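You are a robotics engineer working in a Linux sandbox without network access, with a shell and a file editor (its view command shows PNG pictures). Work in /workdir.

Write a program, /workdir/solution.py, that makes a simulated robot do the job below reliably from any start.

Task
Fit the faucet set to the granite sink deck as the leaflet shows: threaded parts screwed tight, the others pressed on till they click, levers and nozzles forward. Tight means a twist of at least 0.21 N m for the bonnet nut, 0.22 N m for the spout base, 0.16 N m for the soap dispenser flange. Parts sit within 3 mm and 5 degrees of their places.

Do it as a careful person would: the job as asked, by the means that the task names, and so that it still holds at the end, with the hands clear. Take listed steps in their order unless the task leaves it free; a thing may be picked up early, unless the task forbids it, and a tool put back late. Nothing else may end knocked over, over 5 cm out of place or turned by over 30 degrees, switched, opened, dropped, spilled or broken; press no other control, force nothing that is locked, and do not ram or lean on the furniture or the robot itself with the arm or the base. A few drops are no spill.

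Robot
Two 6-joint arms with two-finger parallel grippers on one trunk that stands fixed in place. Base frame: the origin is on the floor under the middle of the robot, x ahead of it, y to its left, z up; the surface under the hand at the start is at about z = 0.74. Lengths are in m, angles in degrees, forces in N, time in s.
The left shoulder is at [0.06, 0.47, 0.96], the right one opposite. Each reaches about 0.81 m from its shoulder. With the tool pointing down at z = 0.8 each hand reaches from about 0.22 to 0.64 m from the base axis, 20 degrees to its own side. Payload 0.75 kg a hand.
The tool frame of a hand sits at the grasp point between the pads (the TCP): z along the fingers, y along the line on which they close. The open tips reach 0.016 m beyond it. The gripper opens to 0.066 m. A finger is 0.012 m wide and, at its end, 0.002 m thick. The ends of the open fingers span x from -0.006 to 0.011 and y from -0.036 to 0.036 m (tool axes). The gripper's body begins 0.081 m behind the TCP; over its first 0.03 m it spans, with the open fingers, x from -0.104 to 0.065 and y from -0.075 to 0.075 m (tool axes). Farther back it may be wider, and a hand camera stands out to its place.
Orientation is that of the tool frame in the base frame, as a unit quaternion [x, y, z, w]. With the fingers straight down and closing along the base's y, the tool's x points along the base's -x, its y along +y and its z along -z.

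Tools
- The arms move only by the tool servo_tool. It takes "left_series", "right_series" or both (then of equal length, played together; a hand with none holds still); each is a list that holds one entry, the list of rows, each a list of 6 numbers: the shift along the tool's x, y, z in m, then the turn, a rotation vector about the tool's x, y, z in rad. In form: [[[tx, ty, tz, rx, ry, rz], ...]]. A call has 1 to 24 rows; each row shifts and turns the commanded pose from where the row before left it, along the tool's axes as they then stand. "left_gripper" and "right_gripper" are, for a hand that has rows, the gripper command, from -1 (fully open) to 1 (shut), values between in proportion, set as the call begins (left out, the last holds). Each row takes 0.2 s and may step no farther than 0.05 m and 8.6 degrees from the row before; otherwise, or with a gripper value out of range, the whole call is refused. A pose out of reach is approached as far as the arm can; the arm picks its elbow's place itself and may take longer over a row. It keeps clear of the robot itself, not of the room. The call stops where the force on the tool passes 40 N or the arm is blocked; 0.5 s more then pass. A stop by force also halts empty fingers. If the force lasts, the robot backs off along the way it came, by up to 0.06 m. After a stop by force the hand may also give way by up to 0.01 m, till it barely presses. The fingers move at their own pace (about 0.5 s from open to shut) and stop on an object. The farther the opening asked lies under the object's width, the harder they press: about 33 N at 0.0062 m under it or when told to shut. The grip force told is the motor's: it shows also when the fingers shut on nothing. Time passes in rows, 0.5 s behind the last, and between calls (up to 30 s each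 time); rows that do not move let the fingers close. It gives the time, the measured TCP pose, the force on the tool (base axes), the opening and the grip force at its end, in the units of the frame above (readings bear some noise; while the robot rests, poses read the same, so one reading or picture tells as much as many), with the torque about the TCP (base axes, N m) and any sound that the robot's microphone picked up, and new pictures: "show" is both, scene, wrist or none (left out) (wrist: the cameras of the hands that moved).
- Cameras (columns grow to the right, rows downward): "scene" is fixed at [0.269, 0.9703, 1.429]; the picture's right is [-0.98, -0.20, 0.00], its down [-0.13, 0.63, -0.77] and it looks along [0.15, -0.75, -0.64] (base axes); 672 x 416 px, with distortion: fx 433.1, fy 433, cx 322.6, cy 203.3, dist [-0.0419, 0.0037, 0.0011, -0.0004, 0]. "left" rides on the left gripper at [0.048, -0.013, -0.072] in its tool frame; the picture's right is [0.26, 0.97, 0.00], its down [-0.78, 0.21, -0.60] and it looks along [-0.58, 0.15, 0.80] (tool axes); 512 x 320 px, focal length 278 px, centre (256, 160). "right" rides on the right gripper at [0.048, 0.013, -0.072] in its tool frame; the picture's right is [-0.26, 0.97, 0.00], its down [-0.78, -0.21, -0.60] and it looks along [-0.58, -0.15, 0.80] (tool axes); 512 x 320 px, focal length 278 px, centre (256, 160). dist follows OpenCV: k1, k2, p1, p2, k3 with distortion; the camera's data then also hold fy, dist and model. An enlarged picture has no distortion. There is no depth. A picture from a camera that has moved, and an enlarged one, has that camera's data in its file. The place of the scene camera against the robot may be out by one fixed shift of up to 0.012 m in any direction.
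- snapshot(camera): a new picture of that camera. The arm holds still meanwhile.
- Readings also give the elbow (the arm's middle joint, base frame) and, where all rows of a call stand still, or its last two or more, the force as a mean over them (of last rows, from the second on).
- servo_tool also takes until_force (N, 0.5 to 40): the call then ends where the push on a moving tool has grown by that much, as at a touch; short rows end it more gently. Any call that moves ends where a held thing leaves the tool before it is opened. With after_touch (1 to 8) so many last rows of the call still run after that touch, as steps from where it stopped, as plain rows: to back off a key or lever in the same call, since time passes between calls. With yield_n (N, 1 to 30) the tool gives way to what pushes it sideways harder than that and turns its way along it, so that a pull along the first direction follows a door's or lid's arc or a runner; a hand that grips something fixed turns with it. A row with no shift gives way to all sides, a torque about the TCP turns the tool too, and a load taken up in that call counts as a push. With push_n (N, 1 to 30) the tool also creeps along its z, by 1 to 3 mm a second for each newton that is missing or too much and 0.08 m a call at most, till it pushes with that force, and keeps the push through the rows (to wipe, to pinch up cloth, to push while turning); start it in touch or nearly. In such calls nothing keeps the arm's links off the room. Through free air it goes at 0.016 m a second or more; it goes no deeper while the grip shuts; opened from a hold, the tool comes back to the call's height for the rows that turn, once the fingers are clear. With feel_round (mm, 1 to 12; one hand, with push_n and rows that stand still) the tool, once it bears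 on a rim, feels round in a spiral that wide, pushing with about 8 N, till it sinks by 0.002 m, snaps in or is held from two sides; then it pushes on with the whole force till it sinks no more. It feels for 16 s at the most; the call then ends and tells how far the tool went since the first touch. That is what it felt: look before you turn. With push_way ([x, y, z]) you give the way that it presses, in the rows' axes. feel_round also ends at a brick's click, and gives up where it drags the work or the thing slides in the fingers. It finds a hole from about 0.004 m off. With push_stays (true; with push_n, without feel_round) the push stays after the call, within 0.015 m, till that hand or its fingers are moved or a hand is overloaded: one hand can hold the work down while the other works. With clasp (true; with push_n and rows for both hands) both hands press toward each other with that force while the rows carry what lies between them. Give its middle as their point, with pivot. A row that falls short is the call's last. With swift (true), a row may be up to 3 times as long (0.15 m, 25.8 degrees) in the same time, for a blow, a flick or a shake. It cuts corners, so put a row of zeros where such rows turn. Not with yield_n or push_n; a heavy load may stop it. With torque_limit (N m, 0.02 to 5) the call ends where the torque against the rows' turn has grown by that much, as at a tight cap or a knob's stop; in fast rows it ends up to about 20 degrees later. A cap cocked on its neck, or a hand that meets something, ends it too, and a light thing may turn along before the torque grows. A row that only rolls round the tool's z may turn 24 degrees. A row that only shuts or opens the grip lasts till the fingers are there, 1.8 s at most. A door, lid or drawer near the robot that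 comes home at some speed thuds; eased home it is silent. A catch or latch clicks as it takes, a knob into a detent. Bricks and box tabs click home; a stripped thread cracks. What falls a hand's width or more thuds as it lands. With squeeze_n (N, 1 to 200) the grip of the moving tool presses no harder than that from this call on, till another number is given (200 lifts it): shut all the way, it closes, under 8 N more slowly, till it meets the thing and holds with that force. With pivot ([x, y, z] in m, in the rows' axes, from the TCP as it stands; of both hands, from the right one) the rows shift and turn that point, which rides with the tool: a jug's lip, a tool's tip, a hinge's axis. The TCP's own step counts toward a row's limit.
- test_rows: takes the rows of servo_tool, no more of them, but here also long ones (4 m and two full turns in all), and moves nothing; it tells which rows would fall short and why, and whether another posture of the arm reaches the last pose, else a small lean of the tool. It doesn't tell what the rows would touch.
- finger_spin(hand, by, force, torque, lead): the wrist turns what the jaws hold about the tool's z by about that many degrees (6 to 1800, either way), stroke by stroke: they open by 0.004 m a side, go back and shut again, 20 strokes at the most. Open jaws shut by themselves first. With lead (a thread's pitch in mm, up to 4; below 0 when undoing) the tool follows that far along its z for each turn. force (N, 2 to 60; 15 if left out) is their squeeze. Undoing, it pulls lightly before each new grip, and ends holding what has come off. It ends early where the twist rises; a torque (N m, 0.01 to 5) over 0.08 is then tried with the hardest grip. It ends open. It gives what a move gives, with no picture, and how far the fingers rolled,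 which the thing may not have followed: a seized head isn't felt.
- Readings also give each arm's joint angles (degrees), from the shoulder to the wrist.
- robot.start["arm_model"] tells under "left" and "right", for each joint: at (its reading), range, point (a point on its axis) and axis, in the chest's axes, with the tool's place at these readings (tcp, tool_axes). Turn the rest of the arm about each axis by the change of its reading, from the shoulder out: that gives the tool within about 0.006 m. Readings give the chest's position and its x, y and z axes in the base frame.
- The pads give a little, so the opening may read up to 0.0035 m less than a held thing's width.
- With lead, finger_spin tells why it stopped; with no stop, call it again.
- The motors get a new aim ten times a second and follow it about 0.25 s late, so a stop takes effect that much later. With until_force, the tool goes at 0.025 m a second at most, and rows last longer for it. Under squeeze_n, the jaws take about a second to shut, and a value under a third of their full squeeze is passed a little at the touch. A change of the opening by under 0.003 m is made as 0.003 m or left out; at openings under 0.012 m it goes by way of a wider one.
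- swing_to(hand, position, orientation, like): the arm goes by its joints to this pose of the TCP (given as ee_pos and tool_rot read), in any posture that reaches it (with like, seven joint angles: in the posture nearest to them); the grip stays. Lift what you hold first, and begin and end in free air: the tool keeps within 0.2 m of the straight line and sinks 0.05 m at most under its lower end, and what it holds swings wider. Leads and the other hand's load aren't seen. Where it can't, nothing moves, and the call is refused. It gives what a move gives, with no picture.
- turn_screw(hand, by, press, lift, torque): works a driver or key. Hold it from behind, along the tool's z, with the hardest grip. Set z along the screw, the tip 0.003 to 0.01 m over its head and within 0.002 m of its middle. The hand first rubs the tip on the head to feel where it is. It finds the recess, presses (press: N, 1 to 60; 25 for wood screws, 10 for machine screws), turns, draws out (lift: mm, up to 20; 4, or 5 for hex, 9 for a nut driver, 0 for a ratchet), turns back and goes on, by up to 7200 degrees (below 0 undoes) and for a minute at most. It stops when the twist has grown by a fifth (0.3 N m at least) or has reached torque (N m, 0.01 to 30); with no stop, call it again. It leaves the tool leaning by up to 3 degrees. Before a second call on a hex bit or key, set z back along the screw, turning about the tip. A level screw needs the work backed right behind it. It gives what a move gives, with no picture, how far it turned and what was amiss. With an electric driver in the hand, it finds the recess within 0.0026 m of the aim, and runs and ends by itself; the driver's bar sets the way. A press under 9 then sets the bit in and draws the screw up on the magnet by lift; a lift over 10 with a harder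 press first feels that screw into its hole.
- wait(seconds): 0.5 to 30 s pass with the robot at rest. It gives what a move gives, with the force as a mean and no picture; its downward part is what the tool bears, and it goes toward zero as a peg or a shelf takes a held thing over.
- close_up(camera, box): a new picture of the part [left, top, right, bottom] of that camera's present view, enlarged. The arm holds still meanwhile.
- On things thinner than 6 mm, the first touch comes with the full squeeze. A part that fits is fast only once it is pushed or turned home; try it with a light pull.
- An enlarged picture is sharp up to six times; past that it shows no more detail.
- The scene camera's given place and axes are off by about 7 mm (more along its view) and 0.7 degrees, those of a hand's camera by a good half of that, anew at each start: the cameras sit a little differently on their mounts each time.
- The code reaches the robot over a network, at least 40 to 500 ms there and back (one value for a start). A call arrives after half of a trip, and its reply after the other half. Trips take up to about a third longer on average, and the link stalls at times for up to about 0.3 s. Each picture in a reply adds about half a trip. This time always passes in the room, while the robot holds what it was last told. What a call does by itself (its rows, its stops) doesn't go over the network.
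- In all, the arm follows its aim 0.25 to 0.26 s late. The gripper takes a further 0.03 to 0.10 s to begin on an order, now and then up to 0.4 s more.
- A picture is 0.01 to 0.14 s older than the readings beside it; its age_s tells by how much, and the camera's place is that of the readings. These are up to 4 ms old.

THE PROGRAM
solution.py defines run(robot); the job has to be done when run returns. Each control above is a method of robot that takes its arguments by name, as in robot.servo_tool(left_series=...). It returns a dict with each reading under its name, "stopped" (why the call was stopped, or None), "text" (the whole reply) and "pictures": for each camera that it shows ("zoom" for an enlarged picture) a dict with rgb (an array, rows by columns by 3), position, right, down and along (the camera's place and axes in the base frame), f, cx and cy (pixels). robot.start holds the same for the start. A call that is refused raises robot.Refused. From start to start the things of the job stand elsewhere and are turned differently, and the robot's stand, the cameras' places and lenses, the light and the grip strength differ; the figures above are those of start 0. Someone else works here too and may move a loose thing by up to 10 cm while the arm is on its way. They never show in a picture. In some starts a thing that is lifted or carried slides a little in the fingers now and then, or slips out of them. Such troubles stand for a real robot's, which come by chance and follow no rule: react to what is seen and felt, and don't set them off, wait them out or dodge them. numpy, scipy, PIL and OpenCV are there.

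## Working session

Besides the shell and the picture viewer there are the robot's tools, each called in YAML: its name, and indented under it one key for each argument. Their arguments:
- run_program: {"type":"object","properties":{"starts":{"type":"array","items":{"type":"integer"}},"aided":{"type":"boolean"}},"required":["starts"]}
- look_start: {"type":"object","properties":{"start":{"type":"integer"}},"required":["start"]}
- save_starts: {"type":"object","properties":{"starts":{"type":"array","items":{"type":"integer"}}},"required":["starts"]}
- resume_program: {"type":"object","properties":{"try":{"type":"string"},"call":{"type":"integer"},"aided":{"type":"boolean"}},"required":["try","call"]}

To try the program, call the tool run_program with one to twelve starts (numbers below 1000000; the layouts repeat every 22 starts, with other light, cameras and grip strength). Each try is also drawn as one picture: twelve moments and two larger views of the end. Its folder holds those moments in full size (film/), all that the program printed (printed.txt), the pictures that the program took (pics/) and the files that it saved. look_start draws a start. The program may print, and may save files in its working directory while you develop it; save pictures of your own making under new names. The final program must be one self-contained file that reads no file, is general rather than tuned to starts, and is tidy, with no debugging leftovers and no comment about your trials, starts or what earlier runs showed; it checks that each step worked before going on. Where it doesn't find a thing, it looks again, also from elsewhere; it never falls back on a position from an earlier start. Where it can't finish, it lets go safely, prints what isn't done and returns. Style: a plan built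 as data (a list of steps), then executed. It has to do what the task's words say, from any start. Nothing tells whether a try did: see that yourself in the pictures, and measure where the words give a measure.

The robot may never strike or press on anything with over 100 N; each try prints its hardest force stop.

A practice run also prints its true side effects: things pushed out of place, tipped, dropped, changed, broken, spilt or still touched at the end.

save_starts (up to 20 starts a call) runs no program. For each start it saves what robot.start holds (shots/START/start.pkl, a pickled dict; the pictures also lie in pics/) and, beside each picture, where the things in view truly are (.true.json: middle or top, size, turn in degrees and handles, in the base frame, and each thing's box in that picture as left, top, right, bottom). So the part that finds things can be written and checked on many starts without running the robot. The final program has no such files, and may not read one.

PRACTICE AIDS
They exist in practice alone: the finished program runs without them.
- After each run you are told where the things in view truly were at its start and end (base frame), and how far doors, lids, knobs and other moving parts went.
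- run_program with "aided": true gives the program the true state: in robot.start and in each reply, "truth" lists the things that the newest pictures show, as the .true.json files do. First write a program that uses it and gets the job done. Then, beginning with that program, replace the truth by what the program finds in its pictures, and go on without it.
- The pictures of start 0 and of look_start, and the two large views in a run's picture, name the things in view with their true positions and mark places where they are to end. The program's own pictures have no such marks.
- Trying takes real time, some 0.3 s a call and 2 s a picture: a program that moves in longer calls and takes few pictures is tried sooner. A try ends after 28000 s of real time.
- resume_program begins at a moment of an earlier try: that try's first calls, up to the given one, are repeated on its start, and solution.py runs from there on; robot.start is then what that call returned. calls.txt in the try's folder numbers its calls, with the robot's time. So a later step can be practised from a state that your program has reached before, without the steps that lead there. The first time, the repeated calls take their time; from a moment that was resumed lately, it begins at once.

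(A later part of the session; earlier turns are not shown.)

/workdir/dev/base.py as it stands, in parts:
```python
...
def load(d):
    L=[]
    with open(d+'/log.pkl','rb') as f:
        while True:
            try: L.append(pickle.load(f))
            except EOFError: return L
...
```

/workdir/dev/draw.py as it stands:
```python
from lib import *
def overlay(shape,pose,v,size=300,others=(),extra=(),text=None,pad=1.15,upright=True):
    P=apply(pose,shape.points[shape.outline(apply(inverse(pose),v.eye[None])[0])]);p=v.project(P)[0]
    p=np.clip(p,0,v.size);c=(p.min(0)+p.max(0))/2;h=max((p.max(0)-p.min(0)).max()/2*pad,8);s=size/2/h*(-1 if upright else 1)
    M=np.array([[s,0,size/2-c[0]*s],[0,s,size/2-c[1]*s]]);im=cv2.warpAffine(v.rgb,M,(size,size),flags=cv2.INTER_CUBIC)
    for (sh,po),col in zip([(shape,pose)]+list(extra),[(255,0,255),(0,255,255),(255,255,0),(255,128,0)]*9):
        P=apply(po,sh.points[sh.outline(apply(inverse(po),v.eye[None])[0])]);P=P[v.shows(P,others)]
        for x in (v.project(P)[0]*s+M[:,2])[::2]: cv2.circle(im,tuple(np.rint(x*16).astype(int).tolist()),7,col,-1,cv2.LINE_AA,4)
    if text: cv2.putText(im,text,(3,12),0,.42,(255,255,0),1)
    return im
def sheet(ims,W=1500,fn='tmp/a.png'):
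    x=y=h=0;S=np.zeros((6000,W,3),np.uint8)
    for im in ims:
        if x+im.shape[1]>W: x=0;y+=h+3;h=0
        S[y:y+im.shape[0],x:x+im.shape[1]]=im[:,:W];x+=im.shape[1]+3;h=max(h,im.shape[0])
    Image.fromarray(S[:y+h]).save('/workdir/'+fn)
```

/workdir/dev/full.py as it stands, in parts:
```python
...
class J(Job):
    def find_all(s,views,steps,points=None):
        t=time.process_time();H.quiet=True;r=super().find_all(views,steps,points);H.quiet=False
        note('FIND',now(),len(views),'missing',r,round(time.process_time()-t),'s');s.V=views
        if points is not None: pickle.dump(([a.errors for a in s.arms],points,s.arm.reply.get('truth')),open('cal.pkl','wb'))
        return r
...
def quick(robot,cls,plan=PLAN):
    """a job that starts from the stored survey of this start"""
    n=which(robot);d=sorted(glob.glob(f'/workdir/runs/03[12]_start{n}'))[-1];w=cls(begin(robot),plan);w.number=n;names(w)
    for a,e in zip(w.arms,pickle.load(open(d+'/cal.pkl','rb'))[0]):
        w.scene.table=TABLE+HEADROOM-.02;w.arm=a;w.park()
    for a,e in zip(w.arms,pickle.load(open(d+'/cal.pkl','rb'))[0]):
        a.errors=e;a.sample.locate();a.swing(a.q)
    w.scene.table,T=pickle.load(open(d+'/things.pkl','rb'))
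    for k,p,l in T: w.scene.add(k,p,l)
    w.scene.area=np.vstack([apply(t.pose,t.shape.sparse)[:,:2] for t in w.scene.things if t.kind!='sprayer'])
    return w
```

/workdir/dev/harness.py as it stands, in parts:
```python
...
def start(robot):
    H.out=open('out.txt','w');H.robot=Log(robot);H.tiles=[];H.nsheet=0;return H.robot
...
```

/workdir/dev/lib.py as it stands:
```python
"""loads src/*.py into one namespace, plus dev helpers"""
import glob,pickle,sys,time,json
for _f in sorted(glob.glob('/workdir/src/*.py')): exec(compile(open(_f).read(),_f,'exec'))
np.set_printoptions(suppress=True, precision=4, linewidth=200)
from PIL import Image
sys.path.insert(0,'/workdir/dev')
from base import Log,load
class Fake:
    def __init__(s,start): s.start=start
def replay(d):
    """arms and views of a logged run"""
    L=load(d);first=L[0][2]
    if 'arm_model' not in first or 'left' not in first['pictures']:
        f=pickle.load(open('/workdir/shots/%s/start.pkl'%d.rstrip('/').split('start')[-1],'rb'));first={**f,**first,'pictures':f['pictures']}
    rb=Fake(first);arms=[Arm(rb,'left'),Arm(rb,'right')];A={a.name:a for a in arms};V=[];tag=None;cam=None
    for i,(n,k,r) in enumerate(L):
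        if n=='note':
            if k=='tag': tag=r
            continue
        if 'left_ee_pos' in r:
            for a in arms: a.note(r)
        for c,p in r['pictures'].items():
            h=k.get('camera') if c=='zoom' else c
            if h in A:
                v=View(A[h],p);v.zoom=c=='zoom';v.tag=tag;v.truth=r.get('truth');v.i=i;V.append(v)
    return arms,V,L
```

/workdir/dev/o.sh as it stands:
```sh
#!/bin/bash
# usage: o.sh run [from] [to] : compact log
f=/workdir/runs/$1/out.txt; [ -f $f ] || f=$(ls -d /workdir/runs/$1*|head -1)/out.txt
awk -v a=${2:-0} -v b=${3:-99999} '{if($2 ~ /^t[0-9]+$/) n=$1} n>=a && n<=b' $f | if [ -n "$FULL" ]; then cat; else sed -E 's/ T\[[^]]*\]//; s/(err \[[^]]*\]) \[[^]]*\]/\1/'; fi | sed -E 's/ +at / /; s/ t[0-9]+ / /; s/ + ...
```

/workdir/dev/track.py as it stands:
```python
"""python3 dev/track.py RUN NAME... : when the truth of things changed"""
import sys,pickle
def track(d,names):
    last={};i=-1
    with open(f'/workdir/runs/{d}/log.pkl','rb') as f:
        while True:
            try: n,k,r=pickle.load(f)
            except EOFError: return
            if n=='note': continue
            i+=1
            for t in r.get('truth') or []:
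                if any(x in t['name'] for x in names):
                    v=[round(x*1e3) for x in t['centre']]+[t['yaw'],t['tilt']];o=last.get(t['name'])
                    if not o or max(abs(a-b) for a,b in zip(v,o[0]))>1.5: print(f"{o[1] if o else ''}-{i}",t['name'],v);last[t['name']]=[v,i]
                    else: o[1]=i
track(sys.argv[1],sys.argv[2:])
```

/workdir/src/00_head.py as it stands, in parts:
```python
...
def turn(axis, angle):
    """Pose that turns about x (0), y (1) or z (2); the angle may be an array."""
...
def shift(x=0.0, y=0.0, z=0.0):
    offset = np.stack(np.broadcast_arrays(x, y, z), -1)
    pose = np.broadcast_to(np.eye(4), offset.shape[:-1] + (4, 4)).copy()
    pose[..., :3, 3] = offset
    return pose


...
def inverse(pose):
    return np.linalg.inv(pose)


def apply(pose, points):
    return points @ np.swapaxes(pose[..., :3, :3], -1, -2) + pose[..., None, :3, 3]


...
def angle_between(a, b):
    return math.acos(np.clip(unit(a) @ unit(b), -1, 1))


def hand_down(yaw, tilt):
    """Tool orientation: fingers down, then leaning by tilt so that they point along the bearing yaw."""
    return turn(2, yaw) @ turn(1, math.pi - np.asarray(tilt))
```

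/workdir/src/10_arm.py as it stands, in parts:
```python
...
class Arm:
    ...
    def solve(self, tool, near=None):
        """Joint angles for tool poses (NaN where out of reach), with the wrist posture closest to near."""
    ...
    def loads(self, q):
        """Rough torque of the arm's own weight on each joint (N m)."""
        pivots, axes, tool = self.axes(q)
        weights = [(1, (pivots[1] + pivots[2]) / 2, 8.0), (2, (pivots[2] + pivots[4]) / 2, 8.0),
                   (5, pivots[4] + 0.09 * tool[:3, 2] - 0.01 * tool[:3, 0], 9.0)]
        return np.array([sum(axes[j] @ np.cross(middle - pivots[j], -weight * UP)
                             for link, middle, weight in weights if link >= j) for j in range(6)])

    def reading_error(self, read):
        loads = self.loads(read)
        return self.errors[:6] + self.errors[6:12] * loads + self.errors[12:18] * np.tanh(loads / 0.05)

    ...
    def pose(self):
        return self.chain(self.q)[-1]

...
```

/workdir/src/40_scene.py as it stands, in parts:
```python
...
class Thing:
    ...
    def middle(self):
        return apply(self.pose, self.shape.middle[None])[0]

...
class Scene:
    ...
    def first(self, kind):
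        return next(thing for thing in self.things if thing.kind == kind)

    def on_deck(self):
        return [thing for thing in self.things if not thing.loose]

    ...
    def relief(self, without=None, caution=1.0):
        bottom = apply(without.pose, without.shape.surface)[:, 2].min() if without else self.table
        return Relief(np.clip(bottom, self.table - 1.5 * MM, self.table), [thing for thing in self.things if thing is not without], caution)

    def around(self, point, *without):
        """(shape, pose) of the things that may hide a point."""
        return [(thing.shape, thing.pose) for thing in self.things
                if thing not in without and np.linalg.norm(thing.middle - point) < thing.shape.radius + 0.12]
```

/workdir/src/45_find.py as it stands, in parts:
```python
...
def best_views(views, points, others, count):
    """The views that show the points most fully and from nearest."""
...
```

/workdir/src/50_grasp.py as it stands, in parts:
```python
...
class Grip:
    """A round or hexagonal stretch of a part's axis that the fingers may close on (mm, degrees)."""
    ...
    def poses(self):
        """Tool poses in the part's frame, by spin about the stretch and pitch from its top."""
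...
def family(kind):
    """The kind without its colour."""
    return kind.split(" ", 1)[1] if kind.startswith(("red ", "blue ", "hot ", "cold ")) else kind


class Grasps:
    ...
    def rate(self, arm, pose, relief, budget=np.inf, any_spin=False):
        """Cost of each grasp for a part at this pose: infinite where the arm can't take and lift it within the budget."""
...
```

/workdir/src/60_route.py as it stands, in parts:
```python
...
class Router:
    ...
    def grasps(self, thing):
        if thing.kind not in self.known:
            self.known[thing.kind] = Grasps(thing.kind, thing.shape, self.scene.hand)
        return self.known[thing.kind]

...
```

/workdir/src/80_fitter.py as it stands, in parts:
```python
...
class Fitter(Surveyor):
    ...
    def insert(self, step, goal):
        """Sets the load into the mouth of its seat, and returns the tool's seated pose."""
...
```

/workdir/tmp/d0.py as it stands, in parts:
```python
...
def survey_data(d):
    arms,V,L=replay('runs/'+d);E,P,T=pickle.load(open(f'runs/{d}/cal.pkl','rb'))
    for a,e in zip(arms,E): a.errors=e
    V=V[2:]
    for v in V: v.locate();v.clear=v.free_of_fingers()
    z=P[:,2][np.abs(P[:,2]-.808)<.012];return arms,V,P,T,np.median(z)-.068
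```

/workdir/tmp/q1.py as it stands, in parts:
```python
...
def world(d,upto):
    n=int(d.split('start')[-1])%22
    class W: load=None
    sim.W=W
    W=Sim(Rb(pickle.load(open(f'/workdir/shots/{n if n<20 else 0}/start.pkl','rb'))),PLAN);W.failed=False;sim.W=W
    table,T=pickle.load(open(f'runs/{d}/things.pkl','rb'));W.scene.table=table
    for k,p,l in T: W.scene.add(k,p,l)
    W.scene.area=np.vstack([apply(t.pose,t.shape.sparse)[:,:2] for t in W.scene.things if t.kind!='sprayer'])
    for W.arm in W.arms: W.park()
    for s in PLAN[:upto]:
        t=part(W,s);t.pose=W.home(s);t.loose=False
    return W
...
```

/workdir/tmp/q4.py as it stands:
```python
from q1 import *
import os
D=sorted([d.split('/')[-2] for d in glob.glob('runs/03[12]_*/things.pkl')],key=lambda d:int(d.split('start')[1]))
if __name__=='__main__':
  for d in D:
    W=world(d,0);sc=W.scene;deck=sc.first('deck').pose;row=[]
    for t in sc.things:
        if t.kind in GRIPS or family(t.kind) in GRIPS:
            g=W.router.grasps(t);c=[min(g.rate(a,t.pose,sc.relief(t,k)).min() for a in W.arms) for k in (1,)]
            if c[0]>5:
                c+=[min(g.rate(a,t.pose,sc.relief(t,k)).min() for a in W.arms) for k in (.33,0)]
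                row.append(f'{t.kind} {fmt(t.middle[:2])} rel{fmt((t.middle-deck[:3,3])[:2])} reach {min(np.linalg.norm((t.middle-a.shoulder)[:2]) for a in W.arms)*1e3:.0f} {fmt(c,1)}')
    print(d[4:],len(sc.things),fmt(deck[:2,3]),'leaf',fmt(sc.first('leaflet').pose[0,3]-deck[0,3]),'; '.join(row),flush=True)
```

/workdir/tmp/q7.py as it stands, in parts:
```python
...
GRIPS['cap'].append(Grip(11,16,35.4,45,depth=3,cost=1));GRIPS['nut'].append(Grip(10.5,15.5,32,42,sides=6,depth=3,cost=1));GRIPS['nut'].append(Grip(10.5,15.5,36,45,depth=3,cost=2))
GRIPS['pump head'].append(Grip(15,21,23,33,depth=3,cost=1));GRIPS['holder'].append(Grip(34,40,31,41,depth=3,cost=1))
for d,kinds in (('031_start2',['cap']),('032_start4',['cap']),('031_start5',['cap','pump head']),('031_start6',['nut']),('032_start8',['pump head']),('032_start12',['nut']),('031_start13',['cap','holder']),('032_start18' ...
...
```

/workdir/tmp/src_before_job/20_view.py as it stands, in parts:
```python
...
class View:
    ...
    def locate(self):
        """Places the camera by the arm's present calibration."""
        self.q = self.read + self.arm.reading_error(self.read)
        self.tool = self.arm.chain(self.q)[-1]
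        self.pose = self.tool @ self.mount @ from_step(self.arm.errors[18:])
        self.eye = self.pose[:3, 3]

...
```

View /workdir/tmp/a.png

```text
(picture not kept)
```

```bash
cd /workdir; cat > tmp/s1.py <<'E'
from q4 import *
GRIPS['cap']+=[Grip(11,16,35.4,45,depth=3,cost=1.5)]
GRIPS['nut']+=[Grip(10.5,15.5,32,42,sides=6,depth=3,cost=1.5)]
GRIPS['pump head']+=[Grip(15,21,23,33,depth=3,cost=1.5)]
GRIPS['holder']+=[Grip(34,40,31,41,depth=3,cost=1.5)]
for n,kind in ((2,'cap'),(4,'cap'),(5,'cap'),(5,'pump head'),(6,'nut'),(8,'pump head'),(12,'nut'),(13,'cap'),(18,'cap'),(18,'nut')):
    d=[x for x in D if x.endswith(f'start{n}')][0];W=world(d,4 if kind=='nut' else 12);sc=W.scene
    t=max([t for t in sc.things if t.kind==kind and t.loose],key=lambda t:t.middle[0]);g=W.router.grasps(t)
    fixed=sc.on_deck();P=[x.pose.copy() for x in fixed];deck=sc.first('deck').pose.copy();print(n,kind)
    for end in(-1,1):
        pv=deck@shift(0,-.16*end);h=(deck@shift(0,.2*end))[:3,3];row=[]
        for a in (0,4,7,10,13,16,20):
            M=min((pv@turn(2,s*a*DEG)@inverse(pv) for s in(1,-1)),key=lambda M:apply(M,h[None])[0,0])
            for x,p in zip(fixed,P): x.pose=M@p
            rel=sc.relief(t);c=np.min([g.rate(A,t.pose,rel).min((1,2)) for A in W.arms],0)
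            way=[o.kind[:4]+('*' if apply(o.pose,o.shape.sparse)[:,2].max()>sc.table+.0365 else '') for o in sc.things if o.loose and o.kind!='leaflet' and (np.abs(apply(inverse(M@deck)@o.pose,o.shape.sparse)[:,:2])<[.055,.245]).all(1).any()]
            row.append(f'{a}:{fmt(c,1)}{",".join(way)}')
        print('   ',end,'y%.0f'%(h[1]*1e3),' '.join(row).replace('inf','-'))
E
OMP_NUM_THREADS=1 python3 tmp/s1.py; cat tmp/body.py; for n in 3 7 10 16; do echo $n; python3 dev/track.py 033_start$n gasket | head -14; done
```

```text
2 cap
    -1 y210 0:[- -] 4:[- -] 7:[1 2] 10:[1 2] 13:[1 2] 16:[1 2] 20:[1 2]
    1 y-190 0:[- -] 4:[- -] 7:[- -] 10:[- -] 13:[- -] 16:[- -] 20:[- -]
4 cap
    -1 y366 0:[- -] 4:[- -] 7:[- -] 10:[- -] 13:[- -] 16:[- -] 20:[- 2]
    1 y-34 0:[- -] 4:[- -] 7:[- -]hold*,cove* 10:[- -]hold*,cove* 13:[- -]hold*,cove* 16:[- -]hold*,cove* 20:[1 2]hold*,cove*
5 cap
    -1 y209 0:[- -] 4:[- -] 7:[- 2] 10:[1 2] 13:[1 2] 16:[1 2] 20:[1 2]
    1 y-191 0:[- -] 4:[- -] 7:[- -]hold* 10:[- -]hold* 13:[- -]hold* 16:[- -]hold* 20:[- -]hold*
5 pump head
    -1 y209 0:[- -] 4:[- -] 7:[- -] 10:[- -] 13:[- 5] 16:[- 5] 20:[- 5]
    1 y-191 0:[- -] 4:[- -] 7:[- -]hold* 10:[- -]hold* 13:[- -]hold* 16:[- -]hold* 20:[- -]hold*
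6 nut
    -1 y216 0:[- -] 4:[- -] 7:[- -]hot  10:[- -]hot  13:[- -]hot ,pump 16:[- -]hot ,pump 20:[- -]cap,hot ,pump
    1 y-184 0:[- -] 4:[- -] 7:[- -]cold,pump 10:[- -]cold,pump 13:[- -]cold,pump 16:[- -]cold,pump 20:[- -]cold,pump
8 pump head
    -1 y251 0:[- -] 4:[- -] 7:[- -]cap 10:[- -]cap 13:[- -]cap 16:[- -]cap 20:[- -]cap
    1 y-149 0:[- -] 4:[- -] 7:[- -]cove* 10:[- -]cove* 13:[- -]cove* 16:[- -]cove* 20:[- -]cove*
12 nut
    -1 y113 0:[- -] 4:[- -] 7:[- -]cap,hot  10:[- -]cap,hot  13:[- -]cap,hot  16:[- -]cap,hold*,hot ,pump,escu 20:[- -]cap,hold*,hot ,pump,escu
    1 y-287 0:[- -] 4:[- -] 7:[- -] 10:[- -] 13:[- -]escu 16:[- -]cold,escu 20:[- -]cold,escu
13 cap
    -1 y290 0:[- -] 4:[- -] 7:[- -] 10:[- -] 13:[- 3]pump 16:[2 3]pump 20:[2 3]pump
    1 y-110 0:[- -] 4:[- -] 7:[- -] 10:[- -] 13:[- -] 16:[- -] 20:[- -]
18 cap
    -1 y209 0:[- -] 4:[- -] 7:[- -] 10:[1 2] 13:[1 2]pump 16:[1 2]pump 20:[1 2]hold*,pump
    1 y-191 0:[- -] 4:[- -] 7:[- -]flan,cove* 10:[- -]hold*,flan,cove* 13:[- -]hold*,flan,cove* 16:[- -]hold*,flan,cove* 20:[- -]hold*,flan,cove*
18 nut
    -1 y209 0:[- -] 4:[- -] 7:[- -] 10:[- -]hot  13:[- -]hot ,pump 16:[- -]hot ,pump 20:[- -]hot ,cold,hold*,pump
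    1 y-191 0:[- -] 4:[- -] 7:[- -]flan,cove* 10:[- -]hold*,flan,cove* 13:[- -]hold*,flan,cove* 16:[- -]hold*,flan,cove* 20:[- -]hold*,flan,cove*
import sys;sys.path.insert(0,'dev')
from lib import *
import re
B=pickle.load(open('runs/034_start6/body.pkl','rb'));st=pickle.load(open('shots/6/start.pkl','rb'));A={n:Arm(Fake(st),n) for n in('left','right')};hand=Hand()
D=[(A[n],T,"robot's body" in t and 'no clear posture' in t,t) for n,T,t in B];D=[d for d in D if d[2] or 'every row' in d[3]]
bad=np.array([d[2] for d in D]);P=np.array([apply(d[1],hand.points(.066)) for d in D]);res=[]
for x0 in np.arange(.1,.26,.01):
  for z0 in np.arange(.66,.9,.01):
    dist=np.hypot(np.maximum(P[...,0]-x0,0),np.maximum(P[...,2]-z0,0)).min(1);r=np.sort(dist[bad])
    for k in (1,4): res.append((k,(dist[~bad]<=r[-k]).sum(),round(x0,2),round(z0,2),round(r[-k],3)))
print(len(D),bad.sum());print(sorted(r for r in res if r[0]==1)[:5]);print(sorted(r for r in res if r[0]==4)[:5])
for d in D:
    if d[2]: T=d[1];print(d[0].name[0],(T[:3,3]*1e3).round(),((T[:3,3]-.2*T[:3,2])*1e3).round(),re.search(r'short by ([0-9.]+)',d[3])[1],end=' | ')
3
-0 spout gasket [447, -164, 787, -88.0, 0]
68-69 spout gasket [448, -166, 788, -93.0, 0]
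69-70 spout gasket [446, -166, 836, -93.0, 0]
71-72 spout gasket [382, 29, 770, -81.0, 2]
72-73 spout gasket [383, 30, 755, -81.0, 2]
73-74 spout gasket [385, 34, 747, -81.0, 2]
75-76 spout gasket [385, 35, 741, -81.0, 0]
86-87 spout gasket [386, 35, 789, -81.0, 0]
88-89 spout gasket [508, 199, 874, -134.0, 2]
91-92 spout gasket [529, 225, 856, -134.0, 3]
92-93 spout gasket [531, 225, 849, -134.0, 3]
93-94 spout gasket [531, 225, 842, -134.0, 3]
94-95 spout gasket [530, 225, 838, -134.0, 3]
95-96 spout gasket [531, 225, 833, -134.0, 5]
7
-0 spout gasket [420, -380, 787, -90.0, 0]
66-67 spout gasket [425, -387, 787, -80.0, 0]
67-68 spout gasket [424, -390, 831, -79.0, 0]
69-70 spout gasket [600, -9, 854, 24.0, 0]
72-73 spout gasket [599, -31, 852, 24.0, 0]
73-74 spout gasket [598, -33, 840, 24.0, 0]
74-75 spout gasket [599, -33, 835, 24.0, 1]
75-76 spout gasket [598, -31, 831, 23.0, 10]
76-77 spout gasket [599, -31, 827, 23.0, 24]
10
-0 spout gasket [407, -237, 787, -85.0, 0]
68-69 spout gasket [406, -237, 787, -82.0, 0]
69-70 spout gasket [406, -237, 837, -81.0, 0]
71-72 spout gasket [400, 8, 774, 40.0, 0]
72-73 spout gasket [399, 7, 756, 40.0, 1]
73-74 spout gasket [399, 6, 746, 40.0, 1]
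75-76 spout gasket [398, 7, 741, 40.0, 0]
86-87 spout gasket [401, 8, 741, 30.0, 0]
134-135 spout gasket [400, 8, 789, 30.0, 0]
136-137 spout gasket [580, 108, 871, 100.0, 0]
139-140 spout gasket [585, 141, 853, 101.0, 0]
140-141 spout gasket [585, 142, 845, 101.0, 1]
141-142 spout gasket [584, 142, 839, 101.0, 1]
142-143 spout gasket [583, 143, 833, 101.0, 3]
16
-0 spout gasket [370, -330, 787, -90.0, 0]
69-70 spout gasket [368, -330, 836, -91.0, 0]
71-72 spout gasket [462, 72, 868, -140.0, 1]
74-75 spout gasket [485, 55, 854, -140.0, 0]
75-76 spout gasket [486, 55, 845, -140.0, 0]
76-77 spout gasket [486, 55, 839, -140.0, 0]
77-78 spout gasket [486, 54, 833, -140.0, 1]
78-79 spout gasket [486, 55, 829, -142.0, 25]
79-80 spout gasket [486, 54, 828, -146.0, 29]
81-82 spout gasket [486, 54, 828, -152.0, 30]
```

```bash
cd /workdir; cat > tmp/s2.py <<'E'
from q4 import *
GRIPS['cap']+=[Grip(11,16,35.4,45,depth=3,cost=1.5)]
GRIPS['nut']+=[Grip(10.5,15.5,32,42,sides=6,depth=3,cost=1.5),Grip(10.5,15.5,36,45,depth=3,cost=1.5),Grip(2.5,15,36,50,cost=1.5)]
GRIPS['pump head']+=[Grip(15,21,23,33,depth=3,cost=1.5)]
GRIPS['holder']+=[Grip(34,40,31,41,depth=3,cost=1.5)]
for n,kind in ((2,'cap'),(4,'cap'),(5,'cap'),(5,'pump head'),(6,'nut'),(8,'pump head'),(12,'nut'),(13,'cap'),(18,'cap'),(18,'nut')):
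    d=[x for x in D if x.endswith(f'start{n}')][0]
    for upto in (0,4 if kind=='nut' else 12):
      W=world(d,upto);sc=W.scene
      t=max([t for t in sc.things if t.kind==kind and t.loose],key=lambda t:t.middle[0]);g=W.router.grasps(t)
      fixed=sc.on_deck();P=[x.pose.copy() for x in fixed];row=[]
      for dx in (0,15,30,45,60,80,100,400):
            for x,p in zip(fixed,P): x.pose=shift(-dx*MM)@p
            rel=sc.relief(t);C=np.min([g.rate(A,t.pose,rel) for A in W.arms],0);c=C.min((1,2))
            row.append(f'{dx}:{fmt(c,1)}')
      i=np.unravel_index(C.argmin(),C.shape);T=t.pose@g.poses[i];ok=np.isfinite(C);tl=np.degrees(np.arccos(-(t.pose@g.poses[ok])[:,2,2]))
      print(n,kind,upto,' '.join(row).replace('inf','-'),'min tilt',tl.min().round() if len(tl) else '')
E
OMP_NUM_THREADS=1 python3 tmp/s2.py; python3 - <<'E'
import pickle,numpy as np
s=pickle.load(open('/workdir/shots/0/start.pkl','rb'));m=s['arm_model']['left'];print(m['range']);print(np.round(m['point'],3),m['tcp'])
E
```

```text
2 cap 0 0:[- -] 15:[- -] 30:[1 2] 45:[1 2] 60:[1 2] 80:[1 2] 100:[1 2] 400:[1 2] min tilt 30.0
2 cap 12 0:[- -] 15:[- -] 30:[1 2] 45:[1 2] 60:[1 2] 80:[1 2] 100:[1 2] 400:[1 2] min tilt 30.0
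4 cap 0 0:[- -] 15:[- -] 30:[- -] 45:[- 2] 60:[1 2] 80:[1 2] 100:[1 2] 400:[1 2] min tilt 30.0
4 cap 12 0:[- -] 15:[- -] 30:[- -] 45:[- 2] 60:[1 2] 80:[1 2] 100:[1 2] 400:[1 2] min tilt 30.0
5 cap 0 0:[- -] 15:[- -] 30:[- 2] 45:[1 2] 60:[1 2] 80:[1 2] 100:[1 2] 400:[1 2] min tilt 25.0
5 cap 12 0:[- -] 15:[- -] 30:[- 2] 45:[1 2] 60:[1 2] 80:[1 2] 100:[1 2] 400:[1 2] min tilt 25.0
5 pump head 0 0:[- -] 15:[- -] 30:[- -] 45:[- 5] 60:[- 5] 80:[- 5] 100:[- 5] 400:[- 5] min tilt 50.0
5 pump head 12 0:[- -] 15:[- -] 30:[- -] 45:[- 5] 60:[- 5] 80:[- 5] 100:[- 5] 400:[- 5] min tilt 50.0
6 nut 0 0:[- - - -] 15:[- - - -] 30:[- - - -] 45:[- - - -] 60:[- - - -] 80:[- 9 4 -] 100:[- 9 4 -] 400:[- 9 4 -] min tilt 45.0
6 nut 4 0:[- - - -] 15:[- - - -] 30:[- - - -] 45:[- - - -] 60:[- - - -] 80:[- 9 4 -] 100:[- 9 4 -] 400:[- 9 4 -] min tilt 45.0
8 pump head 0 0:[- -] 15:[- -] 30:[- -] 45:[- -] 60:[- -] 80:[- -] 100:[- -] 400:[- -] min tilt 
8 pump head 12 0:[- -] 15:[- -] 30:[- -] 45:[- -] 60:[- -] 80:[- -] 100:[- -] 400:[- -] min tilt 
12 nut 0 0:[- - - -] 15:[- - - -] 30:[- - - -] 45:[- - - -] 60:[- - - -] 80:[- - 7 -] 100:[- - 7 -] 400:[- - 7 -] min tilt 50.0
12 nut 4 0:[- - - -] 15:[- - - -] 30:[- - - -] 45:[- - - -] 60:[- - - -] 80:[- - 7 -] 100:[- - 7 -] 400:[- - 7 -] min tilt 50.0
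13 cap 0 0:[- -] 15:[- -] 30:[- -] 45:[- -] 60:[- 3] 80:[2 3] 100:[2 3] 400:[2 3] min tilt 40.0
13 cap 12 0:[- -] 15:[- -] 30:[- -] 45:[- -] 60:[- 3] 80:[2 3] 100:[2 3] 400:[2 3] min tilt 40.0
18 cap 0 0:[- -] 15:[- -] 30:[- -] 45:[1 2] 60:[1 2] 80:[1 2] 100:[1 2] 400:[1 2] min tilt 30.0
18 cap 12 0:[- -] 15:[- -] 30:[- -] 45:[1 2] 60:[1 2] 80:[1 2] 100:[1 2] 400:[1 2] min tilt 30.0
18 nut 0 0:[- - - -] 15:[- - - -] 30:[- - - -] 45:[- - 3 -] 60:[- - 3 3] 80:[- - 3 3] 100:[- - 3 3] 400:[- - 3 3] min tilt 40.0
18 nut 4 0:[- - - -] 15:[- - - -] 30:[- - - -] 45:[- - 3 -] 60:[- - 3 3] 80:[- - 3 3] 100:[- - 3 3] 400:[- - 3 3] min tilt 40.0
[[-175.0, 175.0], [-104.0, 70.0], [0.0, 0.0], [2.0, 178.0], [-175.0, 175.0], [-105.0, 126.0], [-175.0, 175.0]]
[[ 0.06   0.47  -0.048]
 [ 0.06   0.47   0.   ]
 [ 0.06   0.47   0.   ]
 [ 0.122  0.395  0.29 ]
 [ 0.25   0.241  0.29 ]
 [ 0.314  0.164  0.29 ]
 [ 0.314  0.165  0.185]] [0.3131, 0.166, 0.0904]
```

```bash
cd /workdir; cat > tmp/s3.py <<'E'
from q4 import *
E=np.array([pickle.load(open(f'runs/{d}/cal.pkl','rb'))[0] for d in D]).reshape(-1,24)
print('offset sd',np.degrees(E[:,:6]).std(0).round(1),'min',np.degrees(E[:,:6]).min(0).round(1),'max',np.degrees(E[:,:6]).max(0).round(1))
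W=world(D[0],0);a=W.arms[0];q=a.solve(shift(.72,.47,.755)@hand_down(0,.6));print(np.degrees(q),a.loads(q),a.crank/DEG)
r=[]
for e in E: a.errors=e;r.append(a.reading_error(q))
print(np.degrees(r)[:,1].round(1))
GRIPS['cap']+=[Grip(11,16,35.4,45,depth=3,cost=1.5)]
GRIPS['nut']+=[Grip(10.5,15.5,32,42,sides=6,depth=3,cost=1.5),Grip(10.5,15.5,36,45,depth=3,cost=1.5),Grip(2.5,15,36,50,cost=1.5)]
GRIPS['pump head']+=[Grip(15,21,23,33,depth=3,cost=1.5)]
GRIPS['holder']+=[Grip(34,40,31,41,depth=3,cost=1.5)]
for n,kind in ((2,'cap'),(4,'cap'),(5,'cap'),(5,'pump head'),(6,'nut'),(8,'pump head'),(12,'nut'),(13,'cap'),(18,'cap'),(18,'nut'),(13,'holder'),(8,'sprayer')):
    d=[x for x in D if x.endswith(f'start{n}')][0]
    for upto in (4 if kind=='nut' else 12 if kind!='sprayer' else 18,):
      W=world(d,upto);sc=W.scene
      for A in W.arms: A.limits[1,1]=69*DEG
      t=max([t for t in sc.things if t.kind==kind and t.loose],key=lambda t:t.middle[0]);g=W.router.grasps(t)
      fixed=sc.on_deck() if kind not in('holder','sprayer') else [x for x in sc.things if x.kind in('tray','stand','spout')];P=[x.pose.copy() for x in fixed]
      for k in (1,.5):
        row=[]
        for dx in (0,15,30,45,60,80,400):
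            for x,p in zip(fixed,P): x.pose=shift(-dx*MM)@p
            rel=sc.relief(t,k);C=np.min([g.rate(A,t.pose,rel) for A in W.arms],0);c=C.min((1,2))
            row.append(f'{dx}:{fmt(c,1)}')
        i=np.unravel_index(C.argmin(),C.shape);T=t.pose@g.poses[i];ok=np.isfinite(C);tl=np.degrees(np.arccos(-(t.pose@g.poses[ok])[:,2,2]))
        print(n,kind,k,' '.join(row).replace('inf','-'),'min tilt',tl.min().round() if len(tl) else '')
E
OMP_NUM_THREADS=1 python3 tmp/s3.py
```

```text
offset sd [1.  0.4 0.4 2.1 1.5 2.1] min [-2.6 -0.9 -0.7 -3.7 -3.2 -4.9] max [2.1 0.8 0.8 5.2 3.9 4. ]
[ 0.0105 58.1263 61.3884 -0.0134 26.1079  0.0207] [0.     9.935  3.9256 0.0001 0.5316 0.    ] 11.227694671259641
[-0.2 -0.3  0.7  0.4 -0.1 -0.  -0.1 -0.1  0.2 -0.5  0.  -0.3  0.1  0.  -0.3 -0.1  0.4  0.4  0.  -0.1  0.1 -0.   0.   0.1  0.6  0.1  0.6  0.1  0.2  0.2  0.3  0.1 -0.1 -0.1 -0.4 -0.2 -0.1 -0.1  0.4
  0.3]
2 cap 1 0:[- -] 15:[- 3] 30:[1 2] 45:[1 2] 60:[1 2] 80:[1 2] 400:[1 2] min tilt 25.0
2 cap 0.5 0:[- 6] 15:[- 2] 30:[1 2] 45:[1 2] 60:[1 2] 80:[1 2] 400:[1 2] min tilt 25.0
4 cap 1 0:[- -] 15:[- -] 30:[- 3] 45:[- 2] 60:[1 2] 80:[1 2] 400:[1 2] min tilt 25.0
4 cap 0.5 0:[- -] 15:[- -] 30:[- 2] 45:[- 2] 60:[1 2] 80:[1 2] 400:[1 2] min tilt 25.0
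5 cap 1 0:[- -] 15:[- -] 30:[- 2] 45:[1 2] 60:[1 2] 80:[1 2] 400:[1 2] min tilt 20.0
5 cap 0.5 0:[- -] 15:[- 2] 30:[1 2] 45:[1 2] 60:[1 2] 80:[1 2] 400:[1 2] min tilt 20.0
5 pump head 1 0:[- -] 15:[- -] 30:[- 3] 45:[2 3] 60:[2 3] 80:[2 3] 400:[2 3] min tilt 40.0
5 pump head 0.5 0:[- -] 15:[- -] 30:[- 3] 45:[2 3] 60:[2 3] 80:[2 3] 400:[2 3] min tilt 40.0
6 nut 1 0:[- - - -] 15:[- - - -] 30:[- - - -] 45:[- - - -] 60:[2 3 3 3] 80:[1 3 3 3] 400:[1 3 3 3] min tilt 40.0
6 nut 0.5 0:[- - - -] 15:[- - - -] 30:[- - - -] 45:[- - - -] 60:[1 3 3 3] 80:[1 3 3 3] 400:[1 3 3 3] min tilt 40.0
8 pump head 1 0:[- -] 15:[- -] 30:[- -] 45:[- -] 60:[- -] 80:[- -] 400:[- -] min tilt 
8 pump head 0.5 0:[- -] 15:[- -] 30:[- -] 45:[- -] 60:[- -] 80:[- -] 400:[- -] min tilt 
12 nut 1 0:[- - - -] 15:[- - - -] 30:[- - - -] 45:[- - - -] 60:[- - - -] 80:[3 4 3 3] 400:[2 4 3 3] min tilt 40.0
12 nut 0.5 0:[- - - -] 15:[- - - -] 30:[- - - -] 45:[- - - -] 60:[3 4 3 3] 80:[2 4 3 3] 400:[2 4 3 3] min tilt 40.0
13 cap 1 0:[- -] 15:[- -] 30:[- -] 45:[- -] 60:[1 3] 80:[1 2] 400:[1 2] min tilt 35.0
13 cap 0.5 0:[- -] 15:[- -] 30:[- -] 45:[- -] 60:[1 2] 80:[1 2] 400:[1 2] min tilt 35.0
18 cap 1 0:[- -] 15:[- -] 30:[- -] 45:[1 2] 60:[1 2] 80:[1 2] 400:[1 2] min tilt 25.0
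18 cap 0.5 0:[- -] 15:[- -] 30:[- 2] 45:[1 2] 60:[1 2] 80:[1 2] 400:[1 2] min tilt 25.0
18 nut 1 0:[- - - -] 15:[- - - -] 30:[- - - -] 45:[- - 3 3] 60:[1 3 2 2] 80:[1 3 2 2] 400:[1 3 2 2] min tilt 35.0
18 nut 0.5 0:[- - - -] 15:[- - - -] 30:[- - 3 -] 45:[- 3 2 2] 60:[1 3 2 2] 80:[1 3 2 2] 400:[1 3 2 2] min tilt 35.0
13 holder 1 0:[- 4] 15:[- 4] 30:[- 4] 45:[- 4] 60:[- 4] 80:[- 4] 400:[- 4] min tilt 50.0
13 holder 0.5 0:[- 4] 15:[- 4] 30:[- 4] 45:[- 4] 60:[- 4] 80:[- 4] 400:[- 4] min tilt 50.0
8 sprayer 1 0:[- - -] 15:[- - -] 30:[1 - -] 45:[0 - -] 60:[0 - -] 80:[0 - -] 400:[0 - -] min tilt 6.0
8 sprayer 0.5 0:[- - -] 15:[1 - -] 30:[0 - -] 45:[0 - -] 60:[0 - -] 80:[0 - -] 400:[0 - -] min tilt 6.0
```

```bash
cd /workdir; W=150 dev/o.sh 033_start7 70 79; W=150 dev/o.sh 033_start16 72 80; W=150 dev/o.sh 033_start10 137 145; python3 - <<'E'
import sys,pickle
sys.path.insert(0,'/workdir/dev')
with open('/workdir/runs/033_start7/log.pkl','rb') as f:
    n,k,r=pickle.load(f)
    print([t for t in r['truth'] if 'gasket' in t['name'] or 'deck' in t['name']])
E
```

```text
70 r n22 [586.4 -11.9 873.0] err [-0.5 0.3 0.2] F[2 1 3] gap 50.1
   fit gasket 1.2 score 0.85 moved [0.5 -0.5 0.0] turned [0.3 0.1 0.3] -> [1.2 -0.5 21.4]
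   fit gasket 3.5 score 0.86 moved [0.5 -0.5 0.0] turned [0.6 0.1 0.8] -> [1.2 -0.5 21.4]
   fit deck+ 2 score 0.44 moved [-0.5 -0.3 0.0] turned [0.2 -0.0 -0.3] -> [-0.2 4.5 -0.1]
73 r n6 [584.8 -33.6 870.6] err [0.4 -0.4 -0.5] F[13 11 -2] gap 50.1
74 r n4 [584.6 -35.7 859.0] err [0.2 -2.6 -4.1] F[-6 -5 1] gap 50.1
75 r n4 [585.0 -35.7 854.2] err [0.7 -2.6 -2.9] F[-12 -10 0] gap 50.1
76 r n4 [583.5 -33.3 849.7] err [-0.9 -0.1 -1.5] F[-9 -8 1] gap 50.1 push 1
77 r n4 [583.8 -32.8 843.9] err [-0.5 0.4 -2.8] F[-11 -9 1] gap 50.1 push 1
  enter #77 calls 5 [-0.5 0.4]
78 r n4 [585.1 -31.3 843.0] err [1.3 1.5 2.1] F[4 3 5] gap 50.1 push 1
79 r n3 [582.8 -34.8 834.1] err [-1.0 -2.0 -5.9] F[-2 -3 3] gap 50.1 push 4
72 r n17 [463.0 73.9 883.0] err [-1.0 -1.7 -2.6] F[2 1 3] gap 50.3
   fit gasket 1.2 score 0.73 moved [0.9 -0.4 0.7] turned [0.0 0.1 -0.1] -> [7.5 -0.5 14.8]
   fit gasket 3.5 score 0.72 moved [0.9 -0.4 0.8] turned [0.0 0.1 -0.2] -> [7.5 -0.5 14.8]
   fit deck+ 2 score 0.44 moved [-0.4 -0.7 -1.8] turned [0.0 -0.1 -0.2] -> [0.4 1.4 -2.4]
75 r n8 [486.3 57.1 868.8] err [-0.7 0.1 0.8] F[2 4 3] gap 50.3
76 r n4 [487.0 56.8 860.4] err [0.1 -0.2 0.5] F[1 3 3] gap 50.3
77 r n4 [487.5 56.6 854.1] err [0.5 -0.4 0.2] F[2 3 3] gap 50.3
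78 r n3 [486.9 56.3 848.6] err [-0.1 -0.7 -2.5] F[3 4 3] gap 50.3 push 1
79 r n4 [487.4 56.5 844.6] err [0.4 -0.4 -1.0] F[1 1 3] gap 50.5 push 1
80 r n4 [486.5 55.9 838.6] err [-0.5 -1.1 -3.1] F[-5 -7 3] gap 50.3 push 1
  enter #80 calls 6 [-0.5 -1.1]
137 l n15 [585.1 102.5 887.1] err [1.3 -0.1 1.2] F[2 -2 3] gap 50.2
   fit gasket 1.2 score 0.81 moved [0.3 -0.3 0.2] turned [0.1 0.1 -0.1] -> [8.6 -0.1 17.5]
   fit gasket 3.5 score 0.82 moved [0.3 -0.3 0.1] turned [0.0 0.1 -0.4] -> [8.6 -0.1 17.5]
   fit deck+ 2 score 0.54 moved [0.0 -0.2 -0.8] turned [-0.0 0.0 0.2] -> [0.1 -2.6 -0.5]
140 l n9 [590.0 135.6 868.4] err [1.2 -0.1 0.2] F[13 -9 -1] gap 50.2
141 l n4 [589.6 136.3 860.8] err [0.7 0.6 0.6] F[2 -1 3] gap 50.2
142 l n4 [589.0 136.7 854.8] err [0.2 1.0 0.6] F[2 -1 3] gap 50.2
143 l n3 [588.4 137.0 849.1] err [-0.4 1.3 -2.7] F[-2 2 2] gap 50.2 push 1
144 l n4 [588.9 136.1 844.0] err [0.1 0.3 -2.1] F[-1 1 3] gap 50.2 push 1
145 l n4 [589.8 135.6 839.6] err [0.9 -0.1 -1.4] F[2 -1 4] gap 50.2 push 1
  enter #145 calls 6 [0.9 -0.1]
[{'name': 'granite sink deck', 'centre': [0.598, -0.07, 0.791], 'size': [0.48, 0.11, 0.102], 'yaw': -92.0, 'tilt': 0, 'foot_top_z': [0.74, 0.842]}, {'name': 'spout gasket', 'centre': [0.42, -0.38, 0.787], 'size': [0.052, 0.052, 0.003], 'yaw': -90.0, 'tilt': 0, 'foot_top_z': [0.786, 0.789]}]
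```

```bash
cd /workdir; cat > tmp/s4.py <<'E'
from q4 import *
from scipy.optimize import linear_sum_assignment
NM={'gasket':'gasket','cartridge':'cartridge','spout base':'spout base','nut':'nut','escutcheon':'escutcheon','lever':'lever','button':'button','cap':' cap','cover':'cover','flange':'flange','holder':'holder','pump':'soap pump','pump head':'head','sprayer':'side sprayer','spout':'gooseneck'}
for d in D:
    W=world(d,0);T=pickle.load(open(f'runs/{d}/cal.pkl','rb'))[2]
    n=int(d.split('start')[1])
    if not T or len(T)<20:
        T={t['name']+str(t['centre']):t for f in glob.glob(f'shots/{n}/pics/*.true.json') for t in (lambda j:j if isinstance(j,list) else j['things'])(json.load(open(f)))}.values()
    row=[]
    for t in W.scene.things:
        k=NM.get(family(t.kind))
        if not k: continue
        P=apply(t.pose,t.shape.sparse);c=[x for x in T if k in x['name'] and (t.kind==family(t.kind) or t.kind.split()[0] in x['name'])]
        if not c: row.append(f'{t.kind}?');continue
        x=min(c,key=lambda x:np.linalg.norm(t.middle-x['centre']));e=np.linalg.norm((t.middle-x['centre'])[:2]);tilt=angle_between(t.pose[:3,2],UP)/DEG
        if e>.014 or abs(P[:,2].max()-W.scene.table-(x['foot_top_z'][1]-.74))>.004: row.append(f'{t.kind} e{e*1e3:.0f} lean {tilt:.0f} true {x["centre"]} tilt {x["tilt"]}')
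    print(n,len(T),row)
E
OMP_NUM_THREADS=1 python3 tmp/s4.py
```

```text
0 16 ['cap?', 'pump e5 lean 81 true [0.468, -0.317, 0.748] tilt 81', 'holder?', 'flange?', 'pump head?', 'cover?']
1 16 ['cap?', 'holder?', 'flange?', 'pump e7 lean 82 true [0.735, -0.301, 0.748] tilt 81', 'pump head?', 'cover?']
2 16 ['cap?', 'holder?', 'pump head?', 'flange?', 'cover?', 'pump e11 lean 83 true [0.702, -0.457, 0.748] tilt 81']
3 16 ['cap?', 'holder?', 'pump e6 lean 81 true [0.309, -0.066, 0.748] tilt 81', 'flange?', 'pump head?', 'cover?']
4 16 ['cap?', 'holder?', 'pump head?', 'flange?', 'cover?']
5 16 ['cap?', 'holder?', 'pump e6 lean 82 true [0.301, -0.265, 0.748] tilt 81', 'flange?', 'pump head?', 'spout e8 lean 2 true [0.494, 0.36, 0.848] tilt 1', 'cover?']
6 16 ['cap?', 'holder?', 'pump e3 lean 81 true [0.63, -0.137, 0.748] tilt 81', 'pump head?', 'flange?', 'cover?']
7 16 ['cap?', 'holder?', 'pump head?', 'flange?', 'pump e4 lean 81 true [0.589, -0.492, 0.748] tilt 81', 'cover?']
8 16 ['cap?', 'holder?', 'pump e6 lean 81 true [0.722, -0.374, 0.748] tilt 81', 'flange?', 'spout e5 lean 1 true [0.546, 0.378, 0.848] tilt 1', 'pump head?', 'cover?']
9 16 ['cap?', 'holder?', 'flange?', 'pump head?', 'sprayer e2 lean 90 true [0.438, 0.283, 0.755] tilt 89', 'spout e4 lean 1 true [0.63, 0.436, 0.848] tilt 1', 'cover?']
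10 16 ['cap?', 'holder?', 'pump e5 lean 81 true [0.7, -0.18, 0.748] tilt 81', 'pump head?', 'flange?', 'cover?']
11 16 ['cap?', 'holder?', 'pump e1 lean 81 true [0.289, -0.177, 0.748] tilt 81', 'flange?', 'pump head?', 'spout e6 lean 2 true [0.623, 0.569, 0.848] tilt 1', 'cover?']
12 16 ['cap?', 'holder?', 'pump e4 lean 82 true [0.659, -0.287, 0.748] tilt 81', 'flange?', 'pump head?', 'spout e7 lean 1 true [0.524, 0.296, 0.848] tilt 1', 'cover?']
13 16 ['cap?', 'flange?', 'holder?', 'pump head?', 'spout e10 lean 1 true [0.606, 0.453, 0.848] tilt 1', 'cover?']
14 16 ['cap?', 'holder?', 'pump e10 lean 81 true [0.492, -0.442, 0.748] tilt 81', 'spout base?', 'spout e7 lean 1 true [0.578, 0.4, 0.848] tilt 1', 'pump head?', 'cover?']
15 16 ['cap?', 'holder?', 'pump e1 lean 81 true [0.733, -0.299, 0.748] tilt 81', 'flange?', 'pump head?', 'spout e3 lean 1 true [0.544, 0.41, 0.848] tilt 1', 'cover?']
16 16 ['cap?', 'holder?', 'flange?', 'pump head?', 'spout e2 lean 1 true [0.539, 0.382, 0.848] tilt 1', 'cover?']
17 16 ['cap?', 'pump e6 lean 81 true [0.405, -0.405, 0.748] tilt 81', 'holder?', 'pump head?', 'flange?', 'spout e2 lean 2 true [0.495, 0.405, 0.848] tilt 1', 'sprayer e2 lean 88 true [0.253, 0.41, 0.747] tilt 89', 'cover?']
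18 16 ['cap?', 'pump e3 lean 81 true [0.313, -0.317, 0.748] tilt 81', 'holder?', 'flange?', 'pump head?', 'cover?', 'spout base e402 lean 105 true [0.441, -0.043, 0.76] tilt 0']
19 16 ['cap?', 'pump e8 lean 82 true [0.738, -0.425, 0.748] tilt 81', 'holder?', 'pump head?', 'flange?', 'spout e3 lean 1 true [0.615, 0.283, 0.848] tilt 1', 'cover?']
```

```bash
cd /workdir; cat > tmp/s5.py <<'E'
import sys;sys.path.insert(0,'dev')
from lib import *
from draw import overlay,sheet
d=sys.argv[1]
arms,V,L=replay('runs/'+d);err,pts,tr=pickle.load(open(f'runs/{d}/cal.pkl','rb'))
w=Job(Fake(L[0][2]) if 0 else type('R',(),dict(start=arms[0].robot.start,Refused=KeyError))(),PLAN)
for a,b,e in zip(arms,w.arms,err): a.errors=e;b.errors=e
V=[v for v in V[2:] if not v.zoom]
for v in V: v.locate()
del L
table,T=pickle.load(open(f'runs/{d}/things.pkl','rb'));w.scene.table=table
import lib
log=[];_c=lib.confirm
def c(shape,pose,*a,**k):
    r=_c(shape,pose,*a,**k);log.append(([n for n,s in w.scene.shapes.items() if s is shape],r));return r
lib.confirm=c
print(len(V),w.find_all(V,PLAN,pts))
for kind in sys.argv[2:]:
    print(kind,[(round(m,2),(p[:2,3]*1e3).round().tolist(),round(angle_between(p[:3,2],UP)/DEG)) for m,p in sorted([r for k,r in log if k==[kind]],key=lambda r:-r[0])[:5]])
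ims=[]
for t in w.scene.things:
    if t.loose and family(t.kind) in GRIPS and family(t.kind) not in SLOTS:
        o=w.scene.around(t.middle,t);b=best_views(V,apply(t.pose,t.shape.points),o,1);ims.append(overlay(t.shape,t.pose,b[0],size=180,others=o,text=t.kind,pad=1.5))
sheet(ims,W=1300)
E
OMP_NUM_THREADS=1 python3 tmp/s5.py 032_start18 "spout base" holder flange sprayer
```

```text
54 []
spout base [(np.float64(0.6), [443.0, -48.0], 0), (np.float64(0.59), [443.0, -48.0], 0), (np.float64(0.45), [726.0, -223.0], 0), (np.float64(0.45), [726.0, -223.0], 0), (np.float64(0.45), [339.0, 148.0], 0)]
holder [(np.float64(0.74), [727.0, -223.0], 0), (np.float64(0.66), [444.0, -48.0], 0), (np.float64(0.3), [358.0, -113.0], 0), (np.float64(0.28), [336.0, 144.0], 0), (np.float64(0.25), [664.0, 154.0], 0)]
flange [(np.float64(0.65), [437.0, -207.0], 0), (np.float64(0.53), [669.0, -125.0], 0), (np.float64(0.48), [346.0, 355.0], 0), (np.float64(0.36), [447.0, -49.0], 0), (np.float64(0.28), [728.0, -223.0], 0)]
sprayer [(np.float64(0.63), [502.0, 395.0], 89), (np.float64(0.63), [502.0, 395.0], 89), (np.float64(0.62), [502.0, 395.0], 90), (np.float64(0.49), [502.0, 395.0], 89), (np.float64(0.48), [502.0, 395.0], 90)]
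```

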